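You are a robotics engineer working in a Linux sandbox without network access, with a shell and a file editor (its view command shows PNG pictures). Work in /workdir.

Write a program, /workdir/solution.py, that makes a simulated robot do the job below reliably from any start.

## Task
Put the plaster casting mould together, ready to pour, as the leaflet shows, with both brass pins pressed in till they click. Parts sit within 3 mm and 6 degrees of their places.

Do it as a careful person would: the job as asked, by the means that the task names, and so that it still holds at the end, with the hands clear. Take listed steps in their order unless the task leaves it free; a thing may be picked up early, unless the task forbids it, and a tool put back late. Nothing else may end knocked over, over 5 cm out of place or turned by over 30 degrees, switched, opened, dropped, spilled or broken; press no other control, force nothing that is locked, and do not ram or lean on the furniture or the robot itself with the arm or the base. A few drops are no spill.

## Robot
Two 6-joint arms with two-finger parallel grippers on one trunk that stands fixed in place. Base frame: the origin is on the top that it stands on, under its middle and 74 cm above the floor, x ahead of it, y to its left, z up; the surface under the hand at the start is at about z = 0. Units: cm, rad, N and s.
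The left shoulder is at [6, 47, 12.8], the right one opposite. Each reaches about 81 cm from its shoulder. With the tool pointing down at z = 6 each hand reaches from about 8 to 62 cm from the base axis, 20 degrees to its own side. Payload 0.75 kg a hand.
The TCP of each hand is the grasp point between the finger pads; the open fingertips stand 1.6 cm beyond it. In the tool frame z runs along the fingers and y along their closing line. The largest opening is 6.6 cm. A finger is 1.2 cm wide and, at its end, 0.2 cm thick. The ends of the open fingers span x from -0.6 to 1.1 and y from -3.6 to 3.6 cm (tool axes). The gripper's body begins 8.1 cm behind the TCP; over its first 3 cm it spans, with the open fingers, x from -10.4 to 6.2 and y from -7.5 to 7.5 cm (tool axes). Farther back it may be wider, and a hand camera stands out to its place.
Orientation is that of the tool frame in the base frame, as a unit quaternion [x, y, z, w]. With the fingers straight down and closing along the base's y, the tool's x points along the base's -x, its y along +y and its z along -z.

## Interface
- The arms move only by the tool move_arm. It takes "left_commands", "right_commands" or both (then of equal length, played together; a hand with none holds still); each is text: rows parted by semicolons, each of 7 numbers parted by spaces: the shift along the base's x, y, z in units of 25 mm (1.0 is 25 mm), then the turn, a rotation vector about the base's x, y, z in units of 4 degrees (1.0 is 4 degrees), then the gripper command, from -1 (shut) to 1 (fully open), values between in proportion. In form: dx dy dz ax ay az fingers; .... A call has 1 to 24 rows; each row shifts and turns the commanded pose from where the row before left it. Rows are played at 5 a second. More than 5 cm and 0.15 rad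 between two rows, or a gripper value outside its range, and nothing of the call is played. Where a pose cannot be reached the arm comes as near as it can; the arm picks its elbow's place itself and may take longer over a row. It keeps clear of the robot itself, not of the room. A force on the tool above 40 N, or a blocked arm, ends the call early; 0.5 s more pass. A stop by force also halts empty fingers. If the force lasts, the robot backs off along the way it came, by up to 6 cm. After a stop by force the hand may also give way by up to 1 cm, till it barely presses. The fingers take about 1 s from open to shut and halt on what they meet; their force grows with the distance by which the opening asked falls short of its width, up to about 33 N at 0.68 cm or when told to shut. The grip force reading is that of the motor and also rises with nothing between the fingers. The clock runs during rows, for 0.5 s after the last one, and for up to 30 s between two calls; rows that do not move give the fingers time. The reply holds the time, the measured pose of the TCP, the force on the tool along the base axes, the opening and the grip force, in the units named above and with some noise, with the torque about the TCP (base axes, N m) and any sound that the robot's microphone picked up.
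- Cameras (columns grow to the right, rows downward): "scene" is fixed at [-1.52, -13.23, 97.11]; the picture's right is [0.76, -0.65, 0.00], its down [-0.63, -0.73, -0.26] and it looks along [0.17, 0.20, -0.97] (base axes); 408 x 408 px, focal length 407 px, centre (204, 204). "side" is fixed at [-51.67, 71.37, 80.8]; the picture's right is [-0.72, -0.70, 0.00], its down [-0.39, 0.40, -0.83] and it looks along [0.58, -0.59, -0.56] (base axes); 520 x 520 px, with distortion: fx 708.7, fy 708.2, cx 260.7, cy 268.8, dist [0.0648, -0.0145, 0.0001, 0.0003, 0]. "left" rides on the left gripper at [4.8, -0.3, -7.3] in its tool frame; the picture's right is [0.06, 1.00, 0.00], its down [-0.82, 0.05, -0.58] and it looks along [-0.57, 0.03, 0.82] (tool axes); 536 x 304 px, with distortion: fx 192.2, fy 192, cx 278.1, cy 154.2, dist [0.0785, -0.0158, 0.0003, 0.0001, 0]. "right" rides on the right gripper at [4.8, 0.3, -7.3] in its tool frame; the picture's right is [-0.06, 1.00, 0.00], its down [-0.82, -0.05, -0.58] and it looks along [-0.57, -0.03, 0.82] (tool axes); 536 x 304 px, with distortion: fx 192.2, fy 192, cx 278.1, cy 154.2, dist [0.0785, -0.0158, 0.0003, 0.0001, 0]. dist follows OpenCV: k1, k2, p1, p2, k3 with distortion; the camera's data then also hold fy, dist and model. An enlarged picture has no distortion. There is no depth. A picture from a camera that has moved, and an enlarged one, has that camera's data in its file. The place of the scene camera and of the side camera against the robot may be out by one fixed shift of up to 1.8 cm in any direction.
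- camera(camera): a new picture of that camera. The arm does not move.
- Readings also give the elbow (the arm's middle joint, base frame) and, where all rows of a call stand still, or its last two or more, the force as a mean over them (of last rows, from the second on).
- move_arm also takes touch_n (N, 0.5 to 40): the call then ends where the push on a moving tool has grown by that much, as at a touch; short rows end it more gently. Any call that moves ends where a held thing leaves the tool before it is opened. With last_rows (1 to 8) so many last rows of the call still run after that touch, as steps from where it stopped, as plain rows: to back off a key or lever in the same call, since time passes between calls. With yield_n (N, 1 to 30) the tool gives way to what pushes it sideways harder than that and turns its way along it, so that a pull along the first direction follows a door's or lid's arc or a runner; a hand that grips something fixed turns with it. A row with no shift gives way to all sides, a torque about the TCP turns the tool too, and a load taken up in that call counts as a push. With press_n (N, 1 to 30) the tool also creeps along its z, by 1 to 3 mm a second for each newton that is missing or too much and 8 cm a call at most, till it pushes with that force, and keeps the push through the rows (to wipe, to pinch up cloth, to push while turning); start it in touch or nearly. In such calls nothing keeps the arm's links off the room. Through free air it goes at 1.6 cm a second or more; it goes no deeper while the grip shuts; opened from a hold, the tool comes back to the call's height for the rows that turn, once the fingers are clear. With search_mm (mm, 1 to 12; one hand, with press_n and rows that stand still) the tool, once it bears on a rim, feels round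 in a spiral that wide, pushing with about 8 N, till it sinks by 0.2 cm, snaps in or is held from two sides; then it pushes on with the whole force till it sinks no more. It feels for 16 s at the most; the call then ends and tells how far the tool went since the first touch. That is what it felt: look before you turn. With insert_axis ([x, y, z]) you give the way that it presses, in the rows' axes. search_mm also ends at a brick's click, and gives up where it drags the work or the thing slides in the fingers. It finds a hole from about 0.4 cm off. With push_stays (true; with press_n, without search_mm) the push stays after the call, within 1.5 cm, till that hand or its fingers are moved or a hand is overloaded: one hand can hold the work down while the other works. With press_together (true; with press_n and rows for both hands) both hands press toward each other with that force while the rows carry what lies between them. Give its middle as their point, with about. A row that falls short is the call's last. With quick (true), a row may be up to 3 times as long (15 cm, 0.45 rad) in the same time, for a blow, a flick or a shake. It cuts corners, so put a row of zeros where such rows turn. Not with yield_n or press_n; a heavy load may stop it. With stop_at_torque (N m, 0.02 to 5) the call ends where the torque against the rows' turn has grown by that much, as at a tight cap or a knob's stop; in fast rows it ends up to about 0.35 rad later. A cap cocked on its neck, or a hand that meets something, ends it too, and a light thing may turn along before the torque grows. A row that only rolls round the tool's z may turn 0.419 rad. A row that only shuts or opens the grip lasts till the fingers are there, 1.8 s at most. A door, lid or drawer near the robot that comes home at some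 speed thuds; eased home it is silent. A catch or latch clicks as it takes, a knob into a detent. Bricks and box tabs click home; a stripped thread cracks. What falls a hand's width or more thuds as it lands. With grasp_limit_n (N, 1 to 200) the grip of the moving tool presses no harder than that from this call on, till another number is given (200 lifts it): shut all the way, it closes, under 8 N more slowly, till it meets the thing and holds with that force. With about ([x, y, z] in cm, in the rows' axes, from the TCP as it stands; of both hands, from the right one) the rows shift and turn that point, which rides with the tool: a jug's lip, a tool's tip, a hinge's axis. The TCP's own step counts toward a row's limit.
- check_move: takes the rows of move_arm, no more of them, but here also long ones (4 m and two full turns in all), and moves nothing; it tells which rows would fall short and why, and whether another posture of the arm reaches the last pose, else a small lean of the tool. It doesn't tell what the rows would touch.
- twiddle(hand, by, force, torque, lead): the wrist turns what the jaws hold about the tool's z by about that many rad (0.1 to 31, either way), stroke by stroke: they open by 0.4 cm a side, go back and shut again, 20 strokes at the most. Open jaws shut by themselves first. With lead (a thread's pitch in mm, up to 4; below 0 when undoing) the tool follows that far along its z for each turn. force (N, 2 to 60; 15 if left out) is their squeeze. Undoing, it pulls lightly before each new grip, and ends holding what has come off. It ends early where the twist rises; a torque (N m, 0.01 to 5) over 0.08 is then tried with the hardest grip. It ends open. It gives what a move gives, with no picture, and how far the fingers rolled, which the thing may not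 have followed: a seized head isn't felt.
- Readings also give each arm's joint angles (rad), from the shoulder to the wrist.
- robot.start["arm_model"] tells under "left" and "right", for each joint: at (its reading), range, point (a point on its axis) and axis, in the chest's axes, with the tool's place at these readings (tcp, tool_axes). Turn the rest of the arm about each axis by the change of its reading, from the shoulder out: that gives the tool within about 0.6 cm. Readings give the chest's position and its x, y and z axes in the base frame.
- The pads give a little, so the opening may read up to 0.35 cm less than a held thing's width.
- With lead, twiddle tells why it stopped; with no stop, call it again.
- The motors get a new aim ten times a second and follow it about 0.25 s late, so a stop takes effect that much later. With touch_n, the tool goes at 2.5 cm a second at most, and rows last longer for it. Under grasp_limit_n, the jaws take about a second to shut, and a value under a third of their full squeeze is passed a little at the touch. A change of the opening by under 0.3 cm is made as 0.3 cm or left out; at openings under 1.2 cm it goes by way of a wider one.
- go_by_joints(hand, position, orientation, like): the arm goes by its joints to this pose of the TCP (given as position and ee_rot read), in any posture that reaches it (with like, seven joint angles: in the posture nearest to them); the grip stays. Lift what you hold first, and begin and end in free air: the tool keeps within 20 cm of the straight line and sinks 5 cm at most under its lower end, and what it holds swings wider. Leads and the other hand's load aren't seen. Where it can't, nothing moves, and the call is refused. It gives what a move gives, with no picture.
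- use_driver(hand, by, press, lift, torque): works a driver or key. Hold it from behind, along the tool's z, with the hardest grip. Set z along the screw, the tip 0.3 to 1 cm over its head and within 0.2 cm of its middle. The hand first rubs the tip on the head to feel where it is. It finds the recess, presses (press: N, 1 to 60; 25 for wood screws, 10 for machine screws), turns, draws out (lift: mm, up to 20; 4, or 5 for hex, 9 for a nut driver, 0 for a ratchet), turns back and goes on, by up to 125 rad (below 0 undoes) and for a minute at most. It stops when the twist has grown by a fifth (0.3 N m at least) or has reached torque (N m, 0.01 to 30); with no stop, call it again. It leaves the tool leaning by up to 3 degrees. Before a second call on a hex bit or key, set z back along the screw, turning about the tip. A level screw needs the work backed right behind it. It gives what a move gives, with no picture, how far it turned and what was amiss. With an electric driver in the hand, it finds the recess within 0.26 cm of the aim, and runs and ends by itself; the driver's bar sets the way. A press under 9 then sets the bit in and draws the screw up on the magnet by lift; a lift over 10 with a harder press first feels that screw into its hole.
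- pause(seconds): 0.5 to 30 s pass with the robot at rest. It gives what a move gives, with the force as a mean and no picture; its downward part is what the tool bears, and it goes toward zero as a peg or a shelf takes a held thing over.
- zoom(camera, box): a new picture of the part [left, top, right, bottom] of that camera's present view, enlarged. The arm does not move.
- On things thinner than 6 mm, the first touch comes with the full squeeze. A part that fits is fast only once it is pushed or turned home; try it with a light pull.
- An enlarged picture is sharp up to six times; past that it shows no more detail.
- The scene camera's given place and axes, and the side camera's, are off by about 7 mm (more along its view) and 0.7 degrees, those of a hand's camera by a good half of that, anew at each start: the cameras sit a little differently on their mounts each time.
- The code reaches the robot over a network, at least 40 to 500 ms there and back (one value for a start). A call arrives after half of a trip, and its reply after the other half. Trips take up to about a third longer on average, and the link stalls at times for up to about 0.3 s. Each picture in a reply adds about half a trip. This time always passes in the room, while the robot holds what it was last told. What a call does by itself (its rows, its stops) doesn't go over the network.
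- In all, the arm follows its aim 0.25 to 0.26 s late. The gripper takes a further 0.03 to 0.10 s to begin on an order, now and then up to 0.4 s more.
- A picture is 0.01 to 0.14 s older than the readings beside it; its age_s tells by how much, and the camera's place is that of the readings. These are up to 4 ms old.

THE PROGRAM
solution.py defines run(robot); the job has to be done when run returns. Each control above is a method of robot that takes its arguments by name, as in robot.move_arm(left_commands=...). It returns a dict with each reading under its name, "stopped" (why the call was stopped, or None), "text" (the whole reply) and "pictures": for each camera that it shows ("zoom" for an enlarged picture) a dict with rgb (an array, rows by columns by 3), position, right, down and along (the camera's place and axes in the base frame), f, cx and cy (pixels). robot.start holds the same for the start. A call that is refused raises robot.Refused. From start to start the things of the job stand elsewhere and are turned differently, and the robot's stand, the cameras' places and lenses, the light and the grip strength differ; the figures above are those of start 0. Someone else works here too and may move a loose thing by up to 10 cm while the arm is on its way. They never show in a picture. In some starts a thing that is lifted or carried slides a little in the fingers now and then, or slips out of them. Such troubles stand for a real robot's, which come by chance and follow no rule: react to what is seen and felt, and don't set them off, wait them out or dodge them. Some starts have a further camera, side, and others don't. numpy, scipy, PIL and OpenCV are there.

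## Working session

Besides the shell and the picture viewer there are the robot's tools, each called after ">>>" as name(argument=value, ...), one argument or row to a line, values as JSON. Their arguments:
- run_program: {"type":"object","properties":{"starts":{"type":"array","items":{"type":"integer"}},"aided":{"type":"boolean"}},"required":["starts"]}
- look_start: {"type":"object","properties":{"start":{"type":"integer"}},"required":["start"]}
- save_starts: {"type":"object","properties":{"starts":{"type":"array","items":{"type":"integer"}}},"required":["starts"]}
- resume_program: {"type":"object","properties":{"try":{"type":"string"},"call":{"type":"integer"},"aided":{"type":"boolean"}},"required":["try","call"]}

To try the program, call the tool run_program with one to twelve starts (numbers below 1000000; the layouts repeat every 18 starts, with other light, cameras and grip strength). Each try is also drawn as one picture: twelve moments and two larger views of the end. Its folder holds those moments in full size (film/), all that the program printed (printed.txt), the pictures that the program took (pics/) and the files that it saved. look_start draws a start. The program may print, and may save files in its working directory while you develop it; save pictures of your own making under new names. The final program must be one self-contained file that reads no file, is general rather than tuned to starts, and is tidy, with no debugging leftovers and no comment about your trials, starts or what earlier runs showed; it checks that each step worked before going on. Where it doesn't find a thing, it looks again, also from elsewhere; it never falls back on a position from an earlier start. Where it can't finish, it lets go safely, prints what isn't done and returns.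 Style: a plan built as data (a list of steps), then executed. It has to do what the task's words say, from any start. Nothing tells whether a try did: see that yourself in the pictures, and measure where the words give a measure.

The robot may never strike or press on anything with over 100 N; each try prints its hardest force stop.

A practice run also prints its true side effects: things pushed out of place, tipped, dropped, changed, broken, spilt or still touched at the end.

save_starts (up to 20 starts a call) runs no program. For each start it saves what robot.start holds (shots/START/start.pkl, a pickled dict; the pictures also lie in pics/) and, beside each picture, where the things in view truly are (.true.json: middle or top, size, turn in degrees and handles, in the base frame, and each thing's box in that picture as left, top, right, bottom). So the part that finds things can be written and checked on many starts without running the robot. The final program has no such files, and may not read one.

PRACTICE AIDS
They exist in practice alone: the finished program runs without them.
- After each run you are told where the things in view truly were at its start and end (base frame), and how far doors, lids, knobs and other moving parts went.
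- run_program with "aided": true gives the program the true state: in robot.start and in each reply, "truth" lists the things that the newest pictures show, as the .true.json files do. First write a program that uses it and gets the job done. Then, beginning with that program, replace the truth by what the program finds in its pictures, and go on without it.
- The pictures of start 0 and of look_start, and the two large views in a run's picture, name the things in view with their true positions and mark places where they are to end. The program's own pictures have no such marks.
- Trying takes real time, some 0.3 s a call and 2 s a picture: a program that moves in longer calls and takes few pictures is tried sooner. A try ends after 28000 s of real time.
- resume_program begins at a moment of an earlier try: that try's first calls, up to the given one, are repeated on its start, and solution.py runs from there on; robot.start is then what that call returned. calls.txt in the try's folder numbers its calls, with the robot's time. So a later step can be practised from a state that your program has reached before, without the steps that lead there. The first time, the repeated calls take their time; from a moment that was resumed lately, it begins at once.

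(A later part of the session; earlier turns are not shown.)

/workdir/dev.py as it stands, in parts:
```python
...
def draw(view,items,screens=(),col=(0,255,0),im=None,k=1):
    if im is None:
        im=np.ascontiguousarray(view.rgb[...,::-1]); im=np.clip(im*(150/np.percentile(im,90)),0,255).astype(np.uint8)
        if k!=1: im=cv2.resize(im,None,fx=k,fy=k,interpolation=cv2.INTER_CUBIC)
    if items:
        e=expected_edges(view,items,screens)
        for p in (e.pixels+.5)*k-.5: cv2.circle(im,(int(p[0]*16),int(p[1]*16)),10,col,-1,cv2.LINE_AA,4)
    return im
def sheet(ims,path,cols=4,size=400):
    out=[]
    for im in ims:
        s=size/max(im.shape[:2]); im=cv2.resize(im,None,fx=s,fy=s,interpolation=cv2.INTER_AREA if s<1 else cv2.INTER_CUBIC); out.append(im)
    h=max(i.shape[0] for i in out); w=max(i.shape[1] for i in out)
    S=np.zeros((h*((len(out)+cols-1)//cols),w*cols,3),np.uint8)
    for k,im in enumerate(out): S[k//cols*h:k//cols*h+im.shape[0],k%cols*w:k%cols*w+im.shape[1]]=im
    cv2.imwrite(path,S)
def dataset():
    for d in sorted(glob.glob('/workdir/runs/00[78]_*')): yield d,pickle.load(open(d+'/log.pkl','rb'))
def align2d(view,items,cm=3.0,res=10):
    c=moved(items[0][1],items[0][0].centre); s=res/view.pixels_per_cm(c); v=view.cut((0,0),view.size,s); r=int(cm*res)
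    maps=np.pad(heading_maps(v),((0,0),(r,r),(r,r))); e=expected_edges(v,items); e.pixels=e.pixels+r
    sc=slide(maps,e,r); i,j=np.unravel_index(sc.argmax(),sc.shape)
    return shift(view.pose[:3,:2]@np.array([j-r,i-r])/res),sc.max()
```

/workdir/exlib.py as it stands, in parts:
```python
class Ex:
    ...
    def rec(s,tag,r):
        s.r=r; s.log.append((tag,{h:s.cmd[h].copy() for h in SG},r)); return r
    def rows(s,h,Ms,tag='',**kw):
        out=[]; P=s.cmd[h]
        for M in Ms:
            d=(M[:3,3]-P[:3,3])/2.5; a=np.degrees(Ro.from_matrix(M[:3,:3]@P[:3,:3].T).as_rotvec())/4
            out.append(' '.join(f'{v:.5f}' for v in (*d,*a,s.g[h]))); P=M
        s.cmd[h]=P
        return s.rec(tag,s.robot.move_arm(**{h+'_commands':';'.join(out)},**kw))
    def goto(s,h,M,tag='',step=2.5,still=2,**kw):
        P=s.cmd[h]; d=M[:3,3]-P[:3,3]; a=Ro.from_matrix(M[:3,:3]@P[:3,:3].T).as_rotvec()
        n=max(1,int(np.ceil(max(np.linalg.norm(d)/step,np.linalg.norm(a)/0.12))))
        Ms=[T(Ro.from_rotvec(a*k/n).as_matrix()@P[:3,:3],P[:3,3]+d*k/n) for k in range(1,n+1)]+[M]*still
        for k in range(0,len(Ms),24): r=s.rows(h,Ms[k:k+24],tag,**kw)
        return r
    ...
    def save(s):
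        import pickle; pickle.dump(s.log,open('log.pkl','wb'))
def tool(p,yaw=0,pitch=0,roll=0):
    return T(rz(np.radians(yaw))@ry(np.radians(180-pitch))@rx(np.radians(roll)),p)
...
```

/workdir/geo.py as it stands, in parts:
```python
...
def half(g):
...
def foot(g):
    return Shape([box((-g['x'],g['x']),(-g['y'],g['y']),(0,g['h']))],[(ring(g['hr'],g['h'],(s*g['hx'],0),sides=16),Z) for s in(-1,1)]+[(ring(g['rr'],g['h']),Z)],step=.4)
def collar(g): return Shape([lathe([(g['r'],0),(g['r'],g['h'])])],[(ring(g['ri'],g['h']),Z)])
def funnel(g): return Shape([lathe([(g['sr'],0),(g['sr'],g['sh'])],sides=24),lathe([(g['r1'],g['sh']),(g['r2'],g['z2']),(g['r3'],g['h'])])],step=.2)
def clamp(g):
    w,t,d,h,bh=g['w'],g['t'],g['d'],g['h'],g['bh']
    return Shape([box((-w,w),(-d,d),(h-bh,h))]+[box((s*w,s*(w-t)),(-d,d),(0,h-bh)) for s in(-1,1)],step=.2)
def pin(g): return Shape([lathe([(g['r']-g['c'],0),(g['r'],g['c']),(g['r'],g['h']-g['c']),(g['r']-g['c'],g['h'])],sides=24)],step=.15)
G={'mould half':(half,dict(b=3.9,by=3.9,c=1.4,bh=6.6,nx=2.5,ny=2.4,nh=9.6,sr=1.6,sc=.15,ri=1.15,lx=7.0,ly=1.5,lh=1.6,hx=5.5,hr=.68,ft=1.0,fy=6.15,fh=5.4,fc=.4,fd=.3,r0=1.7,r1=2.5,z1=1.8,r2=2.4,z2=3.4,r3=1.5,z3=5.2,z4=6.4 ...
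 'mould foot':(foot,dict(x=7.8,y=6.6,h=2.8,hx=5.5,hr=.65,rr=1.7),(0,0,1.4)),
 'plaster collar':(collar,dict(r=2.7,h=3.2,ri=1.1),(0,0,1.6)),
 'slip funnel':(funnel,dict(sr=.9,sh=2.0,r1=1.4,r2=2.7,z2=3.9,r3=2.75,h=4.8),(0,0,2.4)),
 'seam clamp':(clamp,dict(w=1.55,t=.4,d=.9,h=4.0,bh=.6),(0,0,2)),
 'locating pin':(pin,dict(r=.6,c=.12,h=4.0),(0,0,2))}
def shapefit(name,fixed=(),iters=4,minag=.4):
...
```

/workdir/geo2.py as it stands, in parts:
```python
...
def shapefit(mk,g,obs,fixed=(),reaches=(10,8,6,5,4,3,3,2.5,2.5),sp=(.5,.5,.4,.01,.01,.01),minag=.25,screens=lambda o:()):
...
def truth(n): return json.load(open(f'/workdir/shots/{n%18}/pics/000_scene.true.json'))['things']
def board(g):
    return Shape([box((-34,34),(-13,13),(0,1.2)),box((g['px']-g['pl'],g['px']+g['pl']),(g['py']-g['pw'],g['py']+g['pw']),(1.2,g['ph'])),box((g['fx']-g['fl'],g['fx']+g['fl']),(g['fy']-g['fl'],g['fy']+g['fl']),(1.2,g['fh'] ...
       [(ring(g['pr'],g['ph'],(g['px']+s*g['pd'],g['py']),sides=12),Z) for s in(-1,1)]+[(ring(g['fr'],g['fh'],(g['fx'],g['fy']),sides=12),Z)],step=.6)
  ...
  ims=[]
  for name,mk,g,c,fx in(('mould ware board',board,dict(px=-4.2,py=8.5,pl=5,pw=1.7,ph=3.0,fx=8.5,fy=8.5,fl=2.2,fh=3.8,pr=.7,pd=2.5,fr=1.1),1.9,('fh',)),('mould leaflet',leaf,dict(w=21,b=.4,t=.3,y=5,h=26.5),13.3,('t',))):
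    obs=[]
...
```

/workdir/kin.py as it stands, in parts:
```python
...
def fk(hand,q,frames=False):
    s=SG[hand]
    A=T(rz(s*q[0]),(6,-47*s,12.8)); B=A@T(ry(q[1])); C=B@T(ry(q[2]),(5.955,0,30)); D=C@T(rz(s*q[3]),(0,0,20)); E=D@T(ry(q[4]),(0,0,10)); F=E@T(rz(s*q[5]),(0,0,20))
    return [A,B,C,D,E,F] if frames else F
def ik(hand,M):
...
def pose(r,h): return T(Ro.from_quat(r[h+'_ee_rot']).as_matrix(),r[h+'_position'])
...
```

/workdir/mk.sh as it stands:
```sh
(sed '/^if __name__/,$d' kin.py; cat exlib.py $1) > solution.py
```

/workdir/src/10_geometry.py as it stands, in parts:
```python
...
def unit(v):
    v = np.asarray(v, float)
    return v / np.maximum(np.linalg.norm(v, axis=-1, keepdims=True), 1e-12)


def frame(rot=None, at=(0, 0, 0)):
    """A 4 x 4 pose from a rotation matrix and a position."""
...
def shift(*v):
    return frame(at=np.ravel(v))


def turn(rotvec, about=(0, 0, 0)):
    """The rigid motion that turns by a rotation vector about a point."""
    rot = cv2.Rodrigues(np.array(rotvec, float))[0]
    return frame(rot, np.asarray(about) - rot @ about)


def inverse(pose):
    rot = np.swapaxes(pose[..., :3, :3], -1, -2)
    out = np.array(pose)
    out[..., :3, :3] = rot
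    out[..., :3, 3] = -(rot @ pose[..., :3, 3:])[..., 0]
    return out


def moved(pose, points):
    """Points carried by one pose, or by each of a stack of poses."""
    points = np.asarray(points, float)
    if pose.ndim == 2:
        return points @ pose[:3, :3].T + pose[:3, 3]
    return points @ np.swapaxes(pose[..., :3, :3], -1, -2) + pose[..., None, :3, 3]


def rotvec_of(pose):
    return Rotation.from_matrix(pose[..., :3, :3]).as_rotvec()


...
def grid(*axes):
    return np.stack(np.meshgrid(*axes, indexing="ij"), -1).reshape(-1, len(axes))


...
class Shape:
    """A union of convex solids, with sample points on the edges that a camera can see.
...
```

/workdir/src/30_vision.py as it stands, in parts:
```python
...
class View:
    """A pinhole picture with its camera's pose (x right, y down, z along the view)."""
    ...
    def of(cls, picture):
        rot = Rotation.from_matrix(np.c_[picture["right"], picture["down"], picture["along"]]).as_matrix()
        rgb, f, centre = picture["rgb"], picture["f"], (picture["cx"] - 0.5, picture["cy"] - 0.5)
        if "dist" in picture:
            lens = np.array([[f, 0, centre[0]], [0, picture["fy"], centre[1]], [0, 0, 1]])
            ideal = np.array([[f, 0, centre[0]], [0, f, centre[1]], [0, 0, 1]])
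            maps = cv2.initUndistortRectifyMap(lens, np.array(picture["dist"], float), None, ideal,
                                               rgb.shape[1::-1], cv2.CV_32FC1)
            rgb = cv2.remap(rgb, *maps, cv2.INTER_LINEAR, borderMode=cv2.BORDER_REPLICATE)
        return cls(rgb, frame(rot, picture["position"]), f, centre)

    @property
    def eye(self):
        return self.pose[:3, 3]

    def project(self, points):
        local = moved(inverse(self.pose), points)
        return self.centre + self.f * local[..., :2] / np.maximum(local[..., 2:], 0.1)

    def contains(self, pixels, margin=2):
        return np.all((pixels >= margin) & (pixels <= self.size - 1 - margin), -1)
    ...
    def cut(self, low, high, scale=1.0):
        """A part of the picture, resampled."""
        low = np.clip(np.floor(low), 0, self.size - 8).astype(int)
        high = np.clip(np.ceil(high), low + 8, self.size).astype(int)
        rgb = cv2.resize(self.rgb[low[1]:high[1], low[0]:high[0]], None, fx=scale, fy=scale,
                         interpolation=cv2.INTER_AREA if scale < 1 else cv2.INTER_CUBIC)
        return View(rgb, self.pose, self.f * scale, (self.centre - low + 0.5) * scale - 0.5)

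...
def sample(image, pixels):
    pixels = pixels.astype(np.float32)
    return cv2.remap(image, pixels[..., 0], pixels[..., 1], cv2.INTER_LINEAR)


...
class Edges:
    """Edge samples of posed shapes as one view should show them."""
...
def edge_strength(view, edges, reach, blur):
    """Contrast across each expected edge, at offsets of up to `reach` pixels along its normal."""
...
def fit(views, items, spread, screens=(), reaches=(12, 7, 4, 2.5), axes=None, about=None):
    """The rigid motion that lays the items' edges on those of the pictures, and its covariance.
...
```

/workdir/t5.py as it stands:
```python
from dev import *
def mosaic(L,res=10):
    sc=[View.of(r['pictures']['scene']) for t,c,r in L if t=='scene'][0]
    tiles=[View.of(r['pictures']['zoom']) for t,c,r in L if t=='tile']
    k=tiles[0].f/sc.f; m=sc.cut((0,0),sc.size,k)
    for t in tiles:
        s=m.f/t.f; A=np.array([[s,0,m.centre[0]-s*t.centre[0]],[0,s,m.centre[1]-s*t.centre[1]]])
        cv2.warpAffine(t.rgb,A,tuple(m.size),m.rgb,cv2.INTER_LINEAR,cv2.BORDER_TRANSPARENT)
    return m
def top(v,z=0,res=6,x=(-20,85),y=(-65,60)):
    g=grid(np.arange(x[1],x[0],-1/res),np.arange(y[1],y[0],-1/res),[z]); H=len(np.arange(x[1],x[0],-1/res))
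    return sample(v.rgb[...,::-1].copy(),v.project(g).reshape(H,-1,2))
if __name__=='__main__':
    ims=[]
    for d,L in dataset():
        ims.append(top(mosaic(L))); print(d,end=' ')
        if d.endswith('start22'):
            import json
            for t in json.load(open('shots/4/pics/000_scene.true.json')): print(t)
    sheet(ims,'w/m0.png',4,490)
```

View /workdir/w/m0.png

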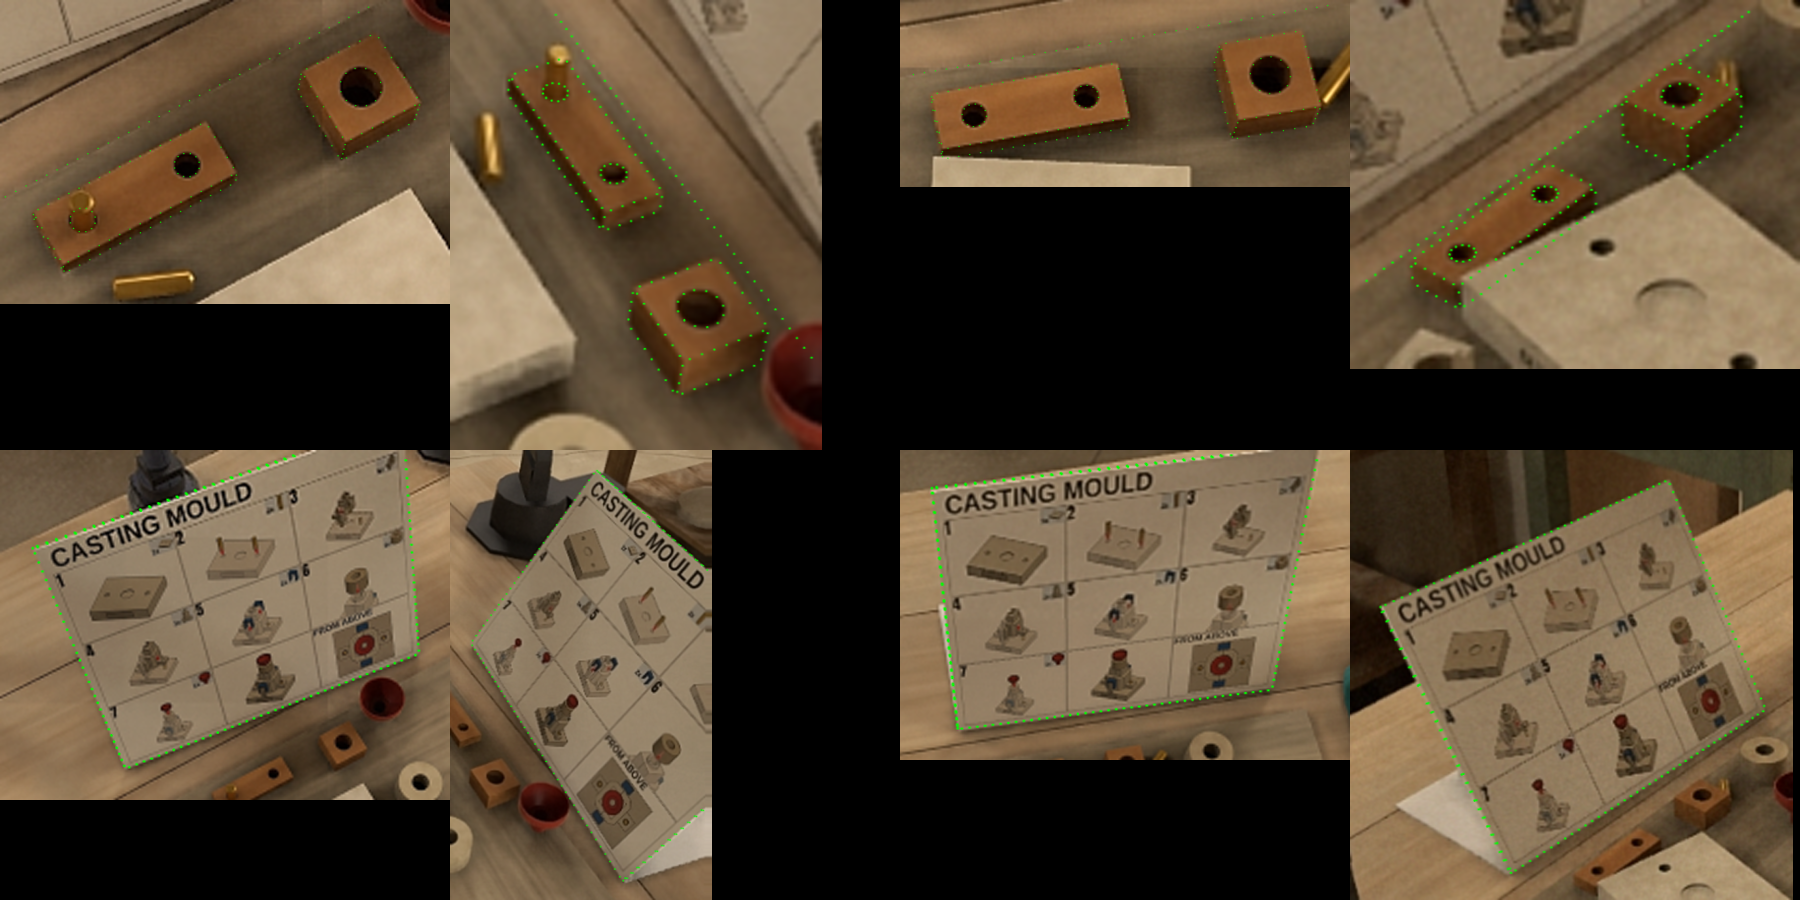

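```bash
cd /workdir && cat > geo3.py <<'E'
from geo2 import *
import kin
def fing(g,w):
    v=np.array([(g['a'],0,1.6),(g['b'],0,1.6),(g['a'],g['t'],1.6),(g['b'],g['t'],1.6),(g['c'],g['i'],-3.5),(g['d'],g['i'],-3.5),(g['c'],g['o'],-3.5),(g['d'],g['o'],-3.5)])+(0,w/2,0)
    return Shape([v,v*(1,-1,1)],step=.2)
g=dict(a=-.2,b=.85,t=.15,c=-2.3,d=2.1,i=.4,o=2.45)
if __name__=='__main__':
    L=pickle.load(open('runs/010_start7/log.pkl','rb')); ims=[]
    for t,c,r in L:
        if t=='pose': rr=r
        if t=='fing':
            v=View.of(r['pictures']['right']); v.rgb=(255*(v.rgb/255.)**.6).astype(np.uint8); ims.append(draw(v,[(fing(g,rr['right_gripper_width']),kin.pose(rr,'right'))],k=2))
    sheet(ims,'w/m0.png',2,950)
E
rm -f w/m0.png; time python3 geo3.py
```

```text
real	0m0.582s
user	0m0.688s
sys	0m0.080s
```

View /workdir/w/m0.png

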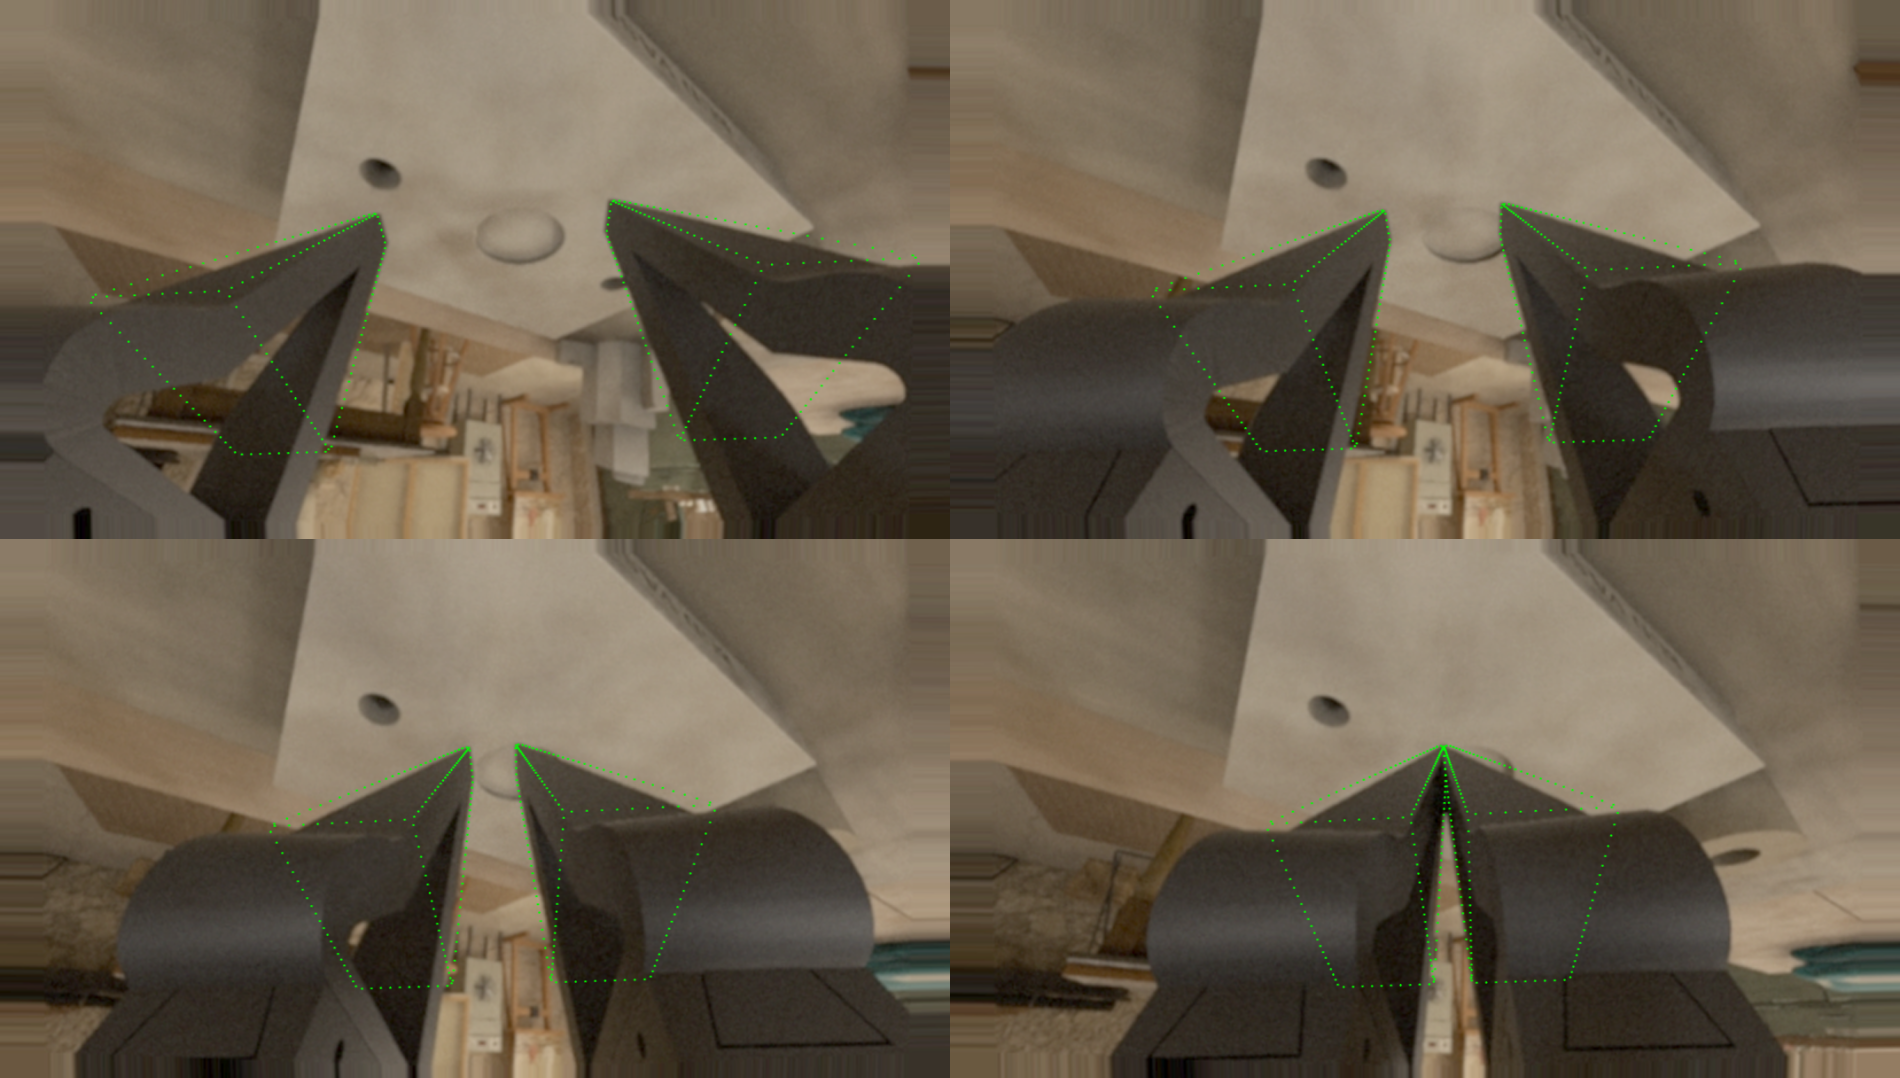

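```bash
cd /workdir && python3 - <<'E'
s=open('src/30_vision.py').read()
old=s[s.index('        if "dist" in picture:'):s.index('    @property\n    def eye')]
new='''        view = cls(rgb, frame(rot, picture["position"]), f, centre)
        if "dist" not in picture:
            return view
        lens = np.array([[f, 0, centre[0]], [0, picture["fy"], centre[1]], [0, 0, 1]])
        ideal = np.array([[f, 0, centre[0]], [0, f, centre[1]], [0, 0, 1]])
        dist = np.array(picture["dist"], float)
        maps = cv2.initUndistortRectifyMap(lens, dist, None, ideal, tuple(view.size), cv2.CV_32FC1)
        view.rgb = cv2.remap(rgb, *maps, cv2.INTER_LINEAR, borderMode=cv2.BORDER_REPLICATE)
        corners = cv2.undistortPoints(np.array([[(0.0, 0.0)], [view.size]]), lens, dist, P=ideal)
        return view.cut(*corners[:, 0])

'''
open('src/30_vision.py','w').write(s.replace(old,new))
E
cat > geo4.py <<'E'
from geo3 import *
def fing2(g,w=6.59):
    v=np.array([(g['a'],0,1.6),(g['b'],0,1.6),(g['a'],g['t'],1.6),(g['b'],g['t'],1.6),(g['c'],g['i'],-3.5),(g['d'],g['i'],-3.5),(g['c'],g['o'],-3.5),(g['d'],g['o'],-3.5)])+(0,w/2,0)
    return Shape([v,v*(1,-1,1)],step=.2,hollow=lambda p:(p[:,2]<-2.6)|((p[:,0]>.9)&(np.abs(p[:,1])<w/2+.4)))
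obs=[];P0=[]
for d in sorted(glob.glob('shots/*')):
    s=pickle.load(open(d+'/start.pkl','rb'))
    for h in kin.SG:
        v=View.of(s['pictures'][h]); P=kin.pose(s,h); v.pose=inverse(P)@v.pose; obs.append([v,np.eye(4)])
for it in range(3):
    for o in obs:
        o[1]=fit([o[0]],[(fing2(g),np.eye(4))],np.array([.3,.3,.3,.006,.006,.006]),about=o[0].eye)[0]
    S,g=shapefit(fing2,g,obs,('i','t'),reaches=(4,3,2.5),sp=(.1,.1,.1,.002,.002,.002))
    T=np.array([np.r_[moved(o[1],[.3,0,1.6])-[.3,0,1.6],rotvec_of(o[1])/DEG] for o in obs]); print(T.mean(0),T.std(0))
sheet([draw(o[0],[(S,o[1])],k=2) for o in obs[:6]],'w/m0.png',3,640)
E
rm -f w/m0.png; time python3 geo4.py
```

```text
60 [0.53 0.86 0.88] {'a': -0.6, 'b': 0.75, 't': 0.15, 'c': -2.09, 'd': 2.04, 'i': 0.4, 'o': 2.0}
[ 0.28 -0.02 -0.61  0.01  1.31  0.03] [0.32 0.21 0.6  0.18 0.8  0.33]
60 [0.41 0.81 0.85] {'a': -0.95, 'b': 0.29, 't': 0.15, 'c': -2.46, 'd': 1.95, 'i': 0.4, 'o': 0.61}
[ 0.51 -0.04 -0.64 -0.01  1.16  0.06] [0.33 0.2  0.7  0.23 0.38 0.42]
60 [0.23 0.42 0.56] {'a': -1.3, 'b': 0.01, 't': 0.15, 'c': -3.0, 'd': 1.2, 'i': 0.4, 'o': 0.5}
[ 0.73 -0.08 -0.59  0.01  0.62  0.06] [0.4  0.23 0.67 0.2  0.39 0.34]
real	0m5.819s
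user	0m4.479s
sys	0m1.512s
```

```bash
cd /workdir && sed -i '/^for it in range(3)/,$d' geo4.py && cat >> geo4.py <<'E'
g['o']=2.2
S=fing2(g); ims=[]
for o in obs:
    o[1]=fit([o[0]],[(S,np.eye(4))],np.array([.2,.2,.2,.004,.004,.004]),about=o[0].eye)[0]
T=np.array([np.r_[moved(o[1],[.3,0,1.6])-[.3,0,1.6],rotvec_of(o[1])/DEG] for o in obs]); print(np.median(T,0),T.std(0))
for o in obs[:36:3]:
    v=o[0].cut((60,50),(430,230)); v.rgb=(255*(v.rgb/255.)**.6).astype(np.uint8); im=draw(v,[(S,np.eye(4))],k=2,col=(0,0,255)); ims.append(draw(v,[(S,o[1])],im=im,k=2))
sheet(ims,'w/m0.png',3,640)
E
rm -f w/m0.png; time python3 geo4.py
```

```text
[ 0.13 -0.02 -0.67  0.    0.53  0.04] [0.3  0.21 0.44 0.13 0.3  0.19]
real	0m3.193s
user	0m1.969s
sys	0m1.411s
```

View /workdir/w/m0.png

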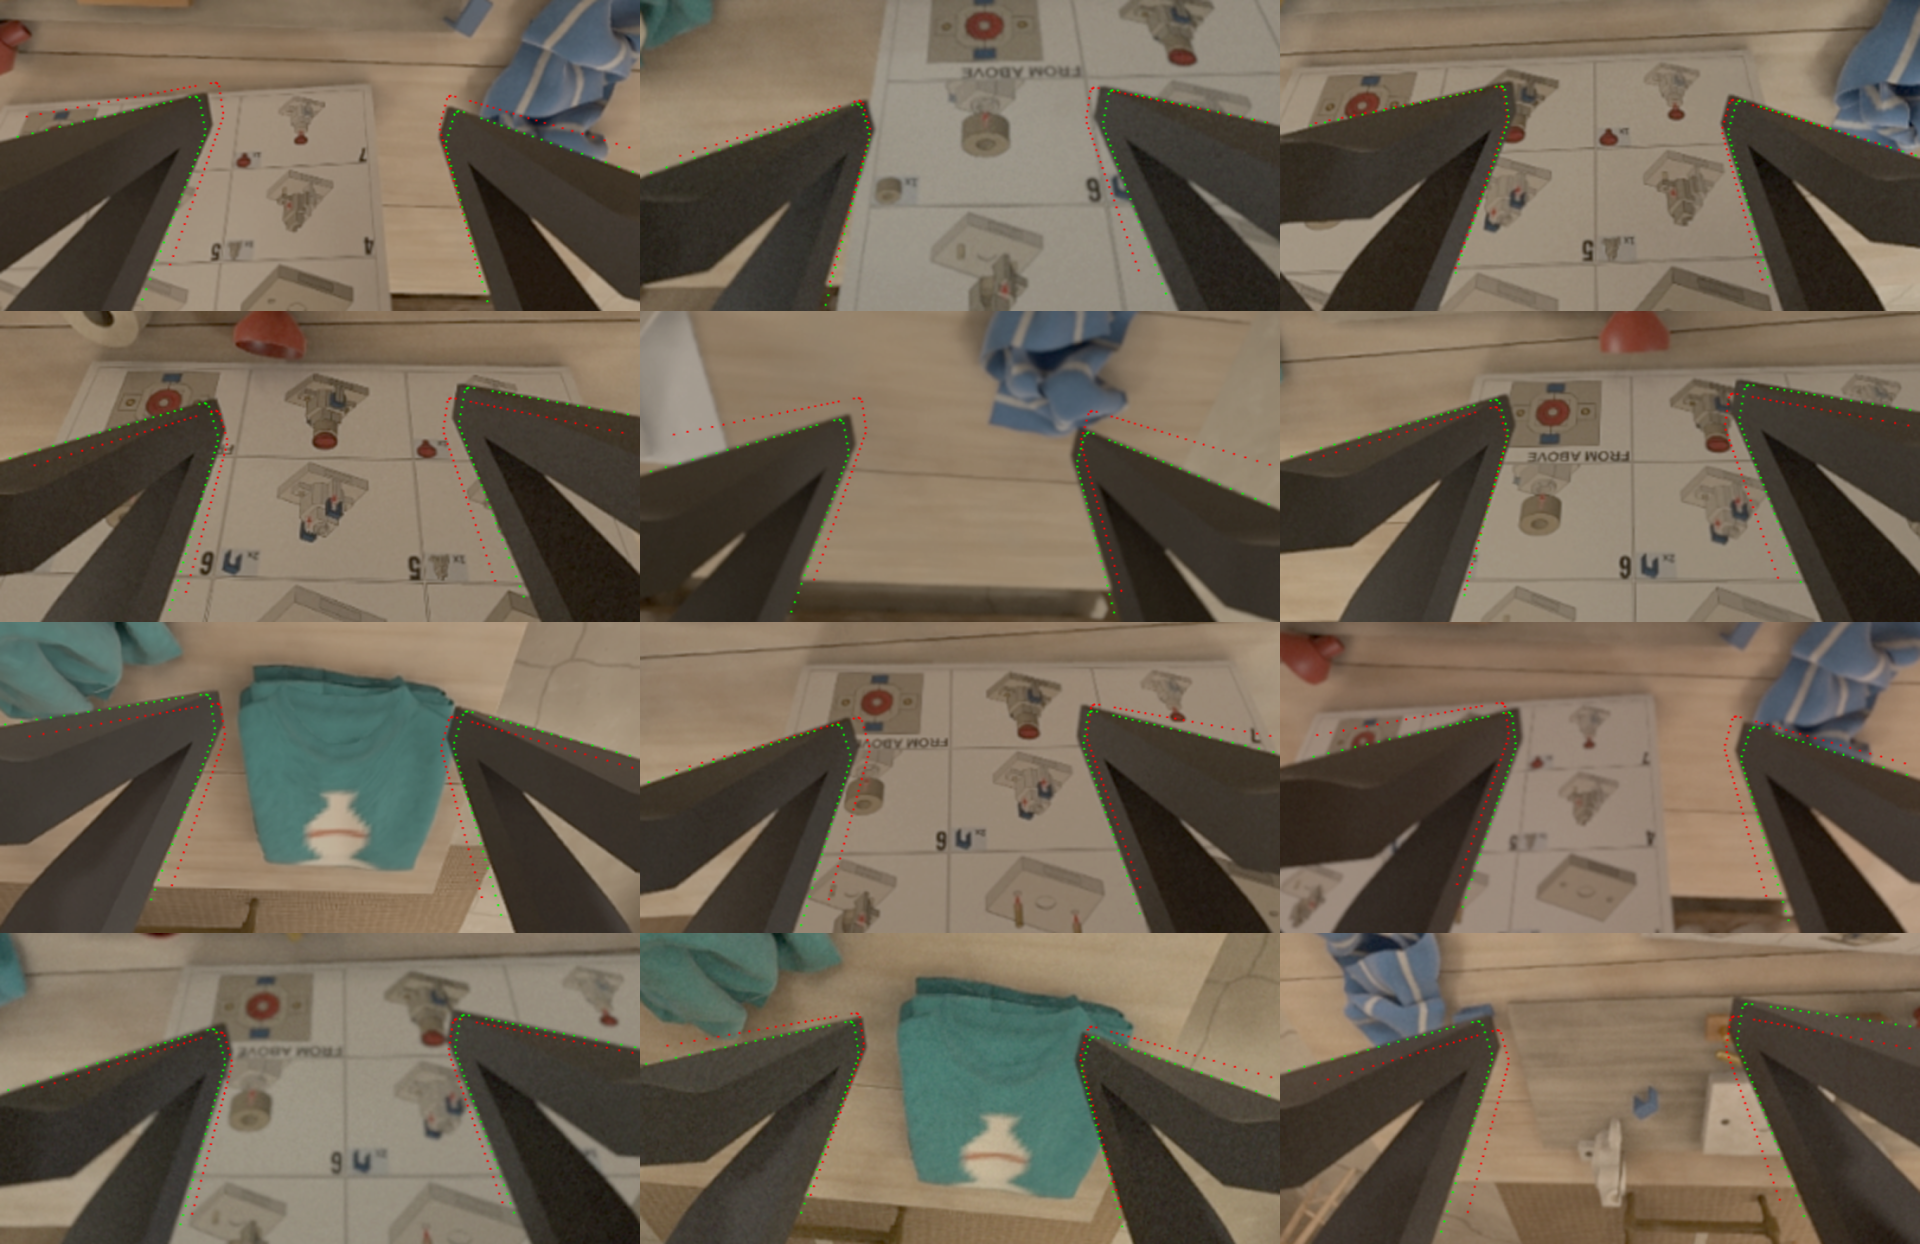

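```bash
cd /workdir && cat > geo5.py <<'E'
from geo3 import *
from scipy.optimize import least_squares
def segs(g,w):
    a,b,y0,t,c,i,d,o=g
    A=np.array([a,y0,1.6]);B=np.array([b,y0,1.6]);Bo=np.array([b,y0+t,1.6]);C=np.array([c,i,-3.5]);D=np.array([d,o,-3.5])
    s=np.array([(A+.03*(C-A),A+.9*(C-A)),(A+.15*(B-A),A+.85*(B-A)),(Bo+.05*(D-Bo),Bo+.6*(D-Bo))])+(0,w/2,0)
    return np.vstack([s,s*(1,-1,1)])
g=np.array([-.2,.85,0,.15,-2.3,.4,2.1,2.2]); g0=g.copy()
obs=[]
for d in sorted(glob.glob('shots/*')):
    s=pickle.load(open(d+'/start.pkl','rb'))
    for h in kin.SG:
        v=View.of(s['pictures'][h]); v.pose=inverse(kin.pose(s,h))@v.pose; obs.append([v,6.59,len(obs)])
n=len(obs)
for t,c,r in pickle.load(open('runs/010_start7/log.pkl','rb')):
    if t=='pose': rr=r
    if t=='fing': v=View.of(r['pictures']['right']); v.pose=inverse(kin.pose(rr,'right'))@v.pose; obs.append([v,rr['right_gripper_width'],n])
tw=np.zeros((n+1,6)); sp=np.array([.25,.25,.25,.004,.004,.004])
def M(v,t): return shift(t[:3])@turn(t[3:],v.eye)
def pts(g,w): s=segs(g,w); u=np.linspace(0,1,10)[:,None]; return (s[:,None,0]*(1-u)+s[:,None,1]*u).reshape(-1,3),np.repeat(s[:,1]-s[:,0],10,0)
for reach in (12,8,5,4,3,3,2):
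    A=np.zeros((8+6*(n+1),)*2); b=np.zeros(len(A)); res=[]
    for v,w,k in obs:
        f=lambda g,t: v.project(moved(M(v,t),pts(g,w)[0])); p,tg=pts(g,w); u=f(g,tw[k])
        nn=unit(v.project(moved(M(v,tw[k]),p+.01*tg))-u)[:,::-1]*(1,-1)
        off,ac,al=edge_strength(v,Edges(p,u,nn,0),reach+1,1.0); ac=ac-al; j=ac[:,1:-1].argmax(1)+1; r_=np.arange(len(j)); m,l,h_=ac[r_,j],ac[r_,j-1],ac[r_,j+1]
        e=off[j]+np.clip(.5*(l-h_)/np.minimum(l-2*m+h_,-1e-6),-.5,.5)*(off[1]-off[0]); wt=(m>.2)/(1+(e/(reach*.4))**2)/max(reach/4,.5)**2; res+=list(e[m>.2])
        J=np.array([((f(g+1e-4*x[:8],tw[k]+1e-4*x[8:])-u)*nn).sum(1)/1e-4 for x in np.eye(14)]).T; ix=np.r_[0:8,8+6*k:14+6*k]
        A[np.ix_(ix,ix)]+=J.T*wt@J; b[ix]+=J.T@(wt*e)
    pr=np.r_[1/np.array([.1,.1,.1,.05,.3,.1,.3,.3]),np.tile(1/sp,n+1)]**2; x=np.linalg.solve(A+np.diag(pr),b-pr*np.r_[g-g0,tw.ravel()]); g+=x[:8]; tw+=x[8:].reshape(-1,6)
    print(reach,g,np.median(np.abs(res)).round(2),tw.mean(0),tw.std(0)*(1,1,1,57,57,57))
E
python3 geo5.py
```

```text
12 [-0.16  0.83  0.    0.15 -1.89  0.43  1.97  2.21] 4.57 [ 0.01 -0.03  0.01  0.    0.    0.  ] [0.27 0.19 0.31 0.04 0.03 0.06]
8 [-0.16  0.83 -0.01  0.13 -1.85  0.42  1.93  2.17] 0.56 [ 0.01 -0.03 -0.   -0.    0.    0.  ] [0.31 0.21 0.4  0.07 0.04 0.11]
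5 [-0.16  0.83 -0.    0.11 -1.84  0.42  1.92  2.16] 0.2 [ 0.01 -0.03  0.   -0.    0.    0.  ] [0.32 0.21 0.42 0.11 0.06 0.16]
4 [-0.16  0.83 -0.    0.11 -1.84  0.42  1.92  2.18] 0.13 [ 0.01 -0.03  0.   -0.    0.    0.  ] [0.33 0.21 0.42 0.13 0.07 0.18]
3 [-0.17  0.84  0.    0.1  -1.84  0.43  1.91  2.18] 0.11 [ 0.01 -0.03  0.01 -0.    0.    0.  ] [0.33 0.21 0.42 0.16 0.09 0.21]
3 [-0.16  0.83  0.    0.1  -1.84  0.42  1.91  2.19] 0.1 [ 0.01 -0.03  0.01 -0.    0.    0.  ] [0.33 0.21 0.42 0.16 0.09 0.21]
2 [-0.17  0.83  0.    0.09 -1.84  0.43  1.91  2.19] 0.1 [ 0.   -0.03  0.01 -0.   -0.    0.  ] [0.33 0.21 0.42 0.2  0.13 0.25]
```

```bash
cd /workdir
cat > t7.py <<'E'
from geo2 import *
import geo
cols={}
def add(n,px,w): cols.setdefault(n,[]).append(np.log((px.reshape(-1,3)+3.)/(w+3)))
for d,L in dataset():
    m=mosaic(L); T=truth(int(d.split('start')[1])); f=[t for t in T if t['name']=='mould foot'][0]
    S=geo.foot(geo.G['mould foot'][1]); P=shift(f['centre'])@turn(Z*f['yaw']*DEG)@shift(0,0,-1.4); mm=align2d(m,[(S,P)])[0]; m.pose=inverse(mm)@m.pose
    img=cv2.GaussianBlur(m.rgb,(0,0),1)
    get=lambda p: sample(img,m.project(p)[None])[0].astype(float)
    w=np.median(get(moved(P,grid(np.arange(-7,7),np.arange(-6,6),[2.8]))),0); print(w,end='')
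    add('foot',get(moved(P,grid(np.arange(-7,7),np.arange(-6,6),[2.8]))),w)
    for t in T:
        n=t['name']; c=np.array(t['centre']); Q=shift(c)@turn(Z*t.get('yaw',0)*DEG)
        if n=='mould ware board':
            add('board',get(moved(Q,grid(np.arange(-32,32,2),[-11.5,11.8],[-.7]))),w); add('table',get(moved(Q,grid(np.arange(-32,32,1),[15.],[-1.9]))),w); add('holder',get(moved(Q,grid(np.arange(-6,-2,.5),[9,10],[.7]))),w)
        elif n=='mould leaflet': add('leaf',get(moved(Q,grid(np.arange(-18,18),[-5],[-5]))),w)
        elif n in geo.G and n!='mould foot':
            r={'mould half':1.3,'seam clamp':.6,'plaster collar':2,'slip funnel':1.5,'locating pin':.3}[n]
            p=np.random.randn(80,3); p=unit(p*(1,1,0))*r+c
            add(n,get(p),w)
print()
ims=np.full((800,1000,3),255,np.uint8); C=[(0,0,0),(0,150,0),(255,0,255),(0,0,255),(255,0,0),(0,200,255),(200,200,0),(120,120,120),(0,100,200),(150,0,80)]
for (n,v),c in zip(cols.items(),C):
    v=np.vstack(v); a=np.c_[v[:,0]-v[:,1],v[:,1]-v[:,2],v[:,1]]; print(n,*(np.percentile(a[:,k],[10,50,90]) for k in range(3)))
    for p in a: cv2.circle(ims,(int(350+p[0]*350),int(520-p[1]*250)),1,c,-1)
    cv2.putText(ims,n,(5,20+20*C.index(c)),0,.6,c,2)
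cv2.imwrite('w/m0.png',ims)
E
rm -f w/m0.png; python3 t7.py
```

```text
[163.  142.5 113. ][165. 145. 114.][155.  136.  108.5][154. 143. 120.][182. 160. 127.][171.  149.5 121. ][170. 150. 120.][159. 140. 108.][153.  131.   99.5][161. 140. 110.][184.  160.5 125. ][166. 140. 109.]
foot [-0.01  0.    0.01] [-0.02 -0.    0.01] [-0.09  0.    0.05]
mould half [-0.    0.02  0.08] [-0.01  0.02  0.13] [-0.93 -0.43 -0.03]
seam clamp [-0.32 -0.27  0.09] [-0.42 -0.38  0.09] [-1.29 -0.86 -0.64]
plaster collar [0.03 0.05 0.07] [0.07 0.09 0.12] [-0.35 -0.14 -0.03]
slip funnel [0.66 1.02 1.54] [-0.01  0.15  0.3 ] [-3.17 -2.1  -1.38]
locating pin [0.12 0.21 0.3 ] [0.44 0.67 0.9 ] [-0.93 -0.51 -0.12]
leaf [-0.01  0.02  0.04] [-0.03  0.    0.04] [-0.47 -0.31 -0.15]
board [0.04 0.06 0.1 ] [0.05 0.09 0.17] [-1.06 -0.6  -0.35]
table [0.08 0.11 0.14] [0.07 0.1  0.15] [-0.63 -0.36 -0.18]
holder [0.32 0.35 0.38] [0.4  0.43 0.5 ] [-0.85 -0.69 -0.57]
```

```bash
cd /workdir
cat > ex5.py <<'E'
def jmove(e,h,q1,tag='j',still=3):
    q0=ik(h,e.cmd[h]); n=int(np.abs(q1-q0).max()/0.05)+1
    Ms=[fk(h,q0+(q1-q0)*k/n) for k in range(1,n+1)]; Ms+=Ms[-1:]*still
    for k in range(0,len(Ms),24): r=e.rows(h,Ms[k:k+24],tag if k+24>=len(Ms) else 'j')
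    return r
def run(robot):
    e=Ex(robot); h='right'
    try:
        M=e.cmd[h].copy(); M[2,3]+=3
        e.cmd[h]=M; e.rec('sync',robot.go_by_joints(hand=h,position=M[:3,3].tolist(),orientation=Ro.from_matrix(M[:3,:3]).as_quat().tolist()))
        for q in ([-.4,0,1.45,0,1.69,-.45],[.1,.7,.9,.8,1.0,1.0],[.2,-.3,2.1,-.6,1.0,0]):
            q=np.array(q); jmove(e,h,q)
            for s in (1,-1,1):
                jmove(e,h,q+s*.06,'wig',2); e.rows(h,[e.cmd[h]]*3,'wig2'); e.rows(h,[e.cmd[h]]*8,'wig3')
            for k in range(12): jmove(e,h,q+.06-.005*(k+1),'rev',2)
        # self-collision limits
        out=[]
        for q5 in (1.6,1.9,2.15):
            for q6 in (-3,-2,-1,0,1,2,3):
                A=fk(h,np.array([.2,-.3,1.4,0,q5,q6])); P=e.cmd[h]; q0=ik(h,P); q1=np.array([.2,-.3,1.4,0,q5,q6]); rows=[]
                for k in range(1,21):
                    A=fk(h,q0+(q1-q0)*k/20); rows.append(' '.join(f'{v:.4f}' for v in(*(A[:3,3]-P[:3,3])/2.5,*np.degrees(Ro.from_matrix(A[:3,:3]@P[:3,:3].T).as_rotvec())/4,1))); P=A
                e.log.append(('chk',(q5,q6),robot.check_move(right_commands=';'.join(rows))))
        e.g[h]=-1
        jmove(e,h,ik(h,tool((38,-42,14),90,35))); e.goto(h,tool((38,-42,3),90,35)); M=e.cmd[h].copy()
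        for k in range(14):
            M=M.copy(); M[2,3]-=.7; r=e.rows(h,[M]*4,'press')
            if r['stopped'] or r[h+'_ft_force'][2]>18: break
        for d in((.7,0,0),)*3+((-.7,0,0),)*6+((.7,0,0),)*3+((0,1,0),)*4+((0,-1,0),)*8:
            M=M.copy(); M[:3,3]+=d; r=e.rows(h,[M]*4,'press')
    finally: e.save()
E
sh mk.sh ex5.py
```

```text
(no output)
```

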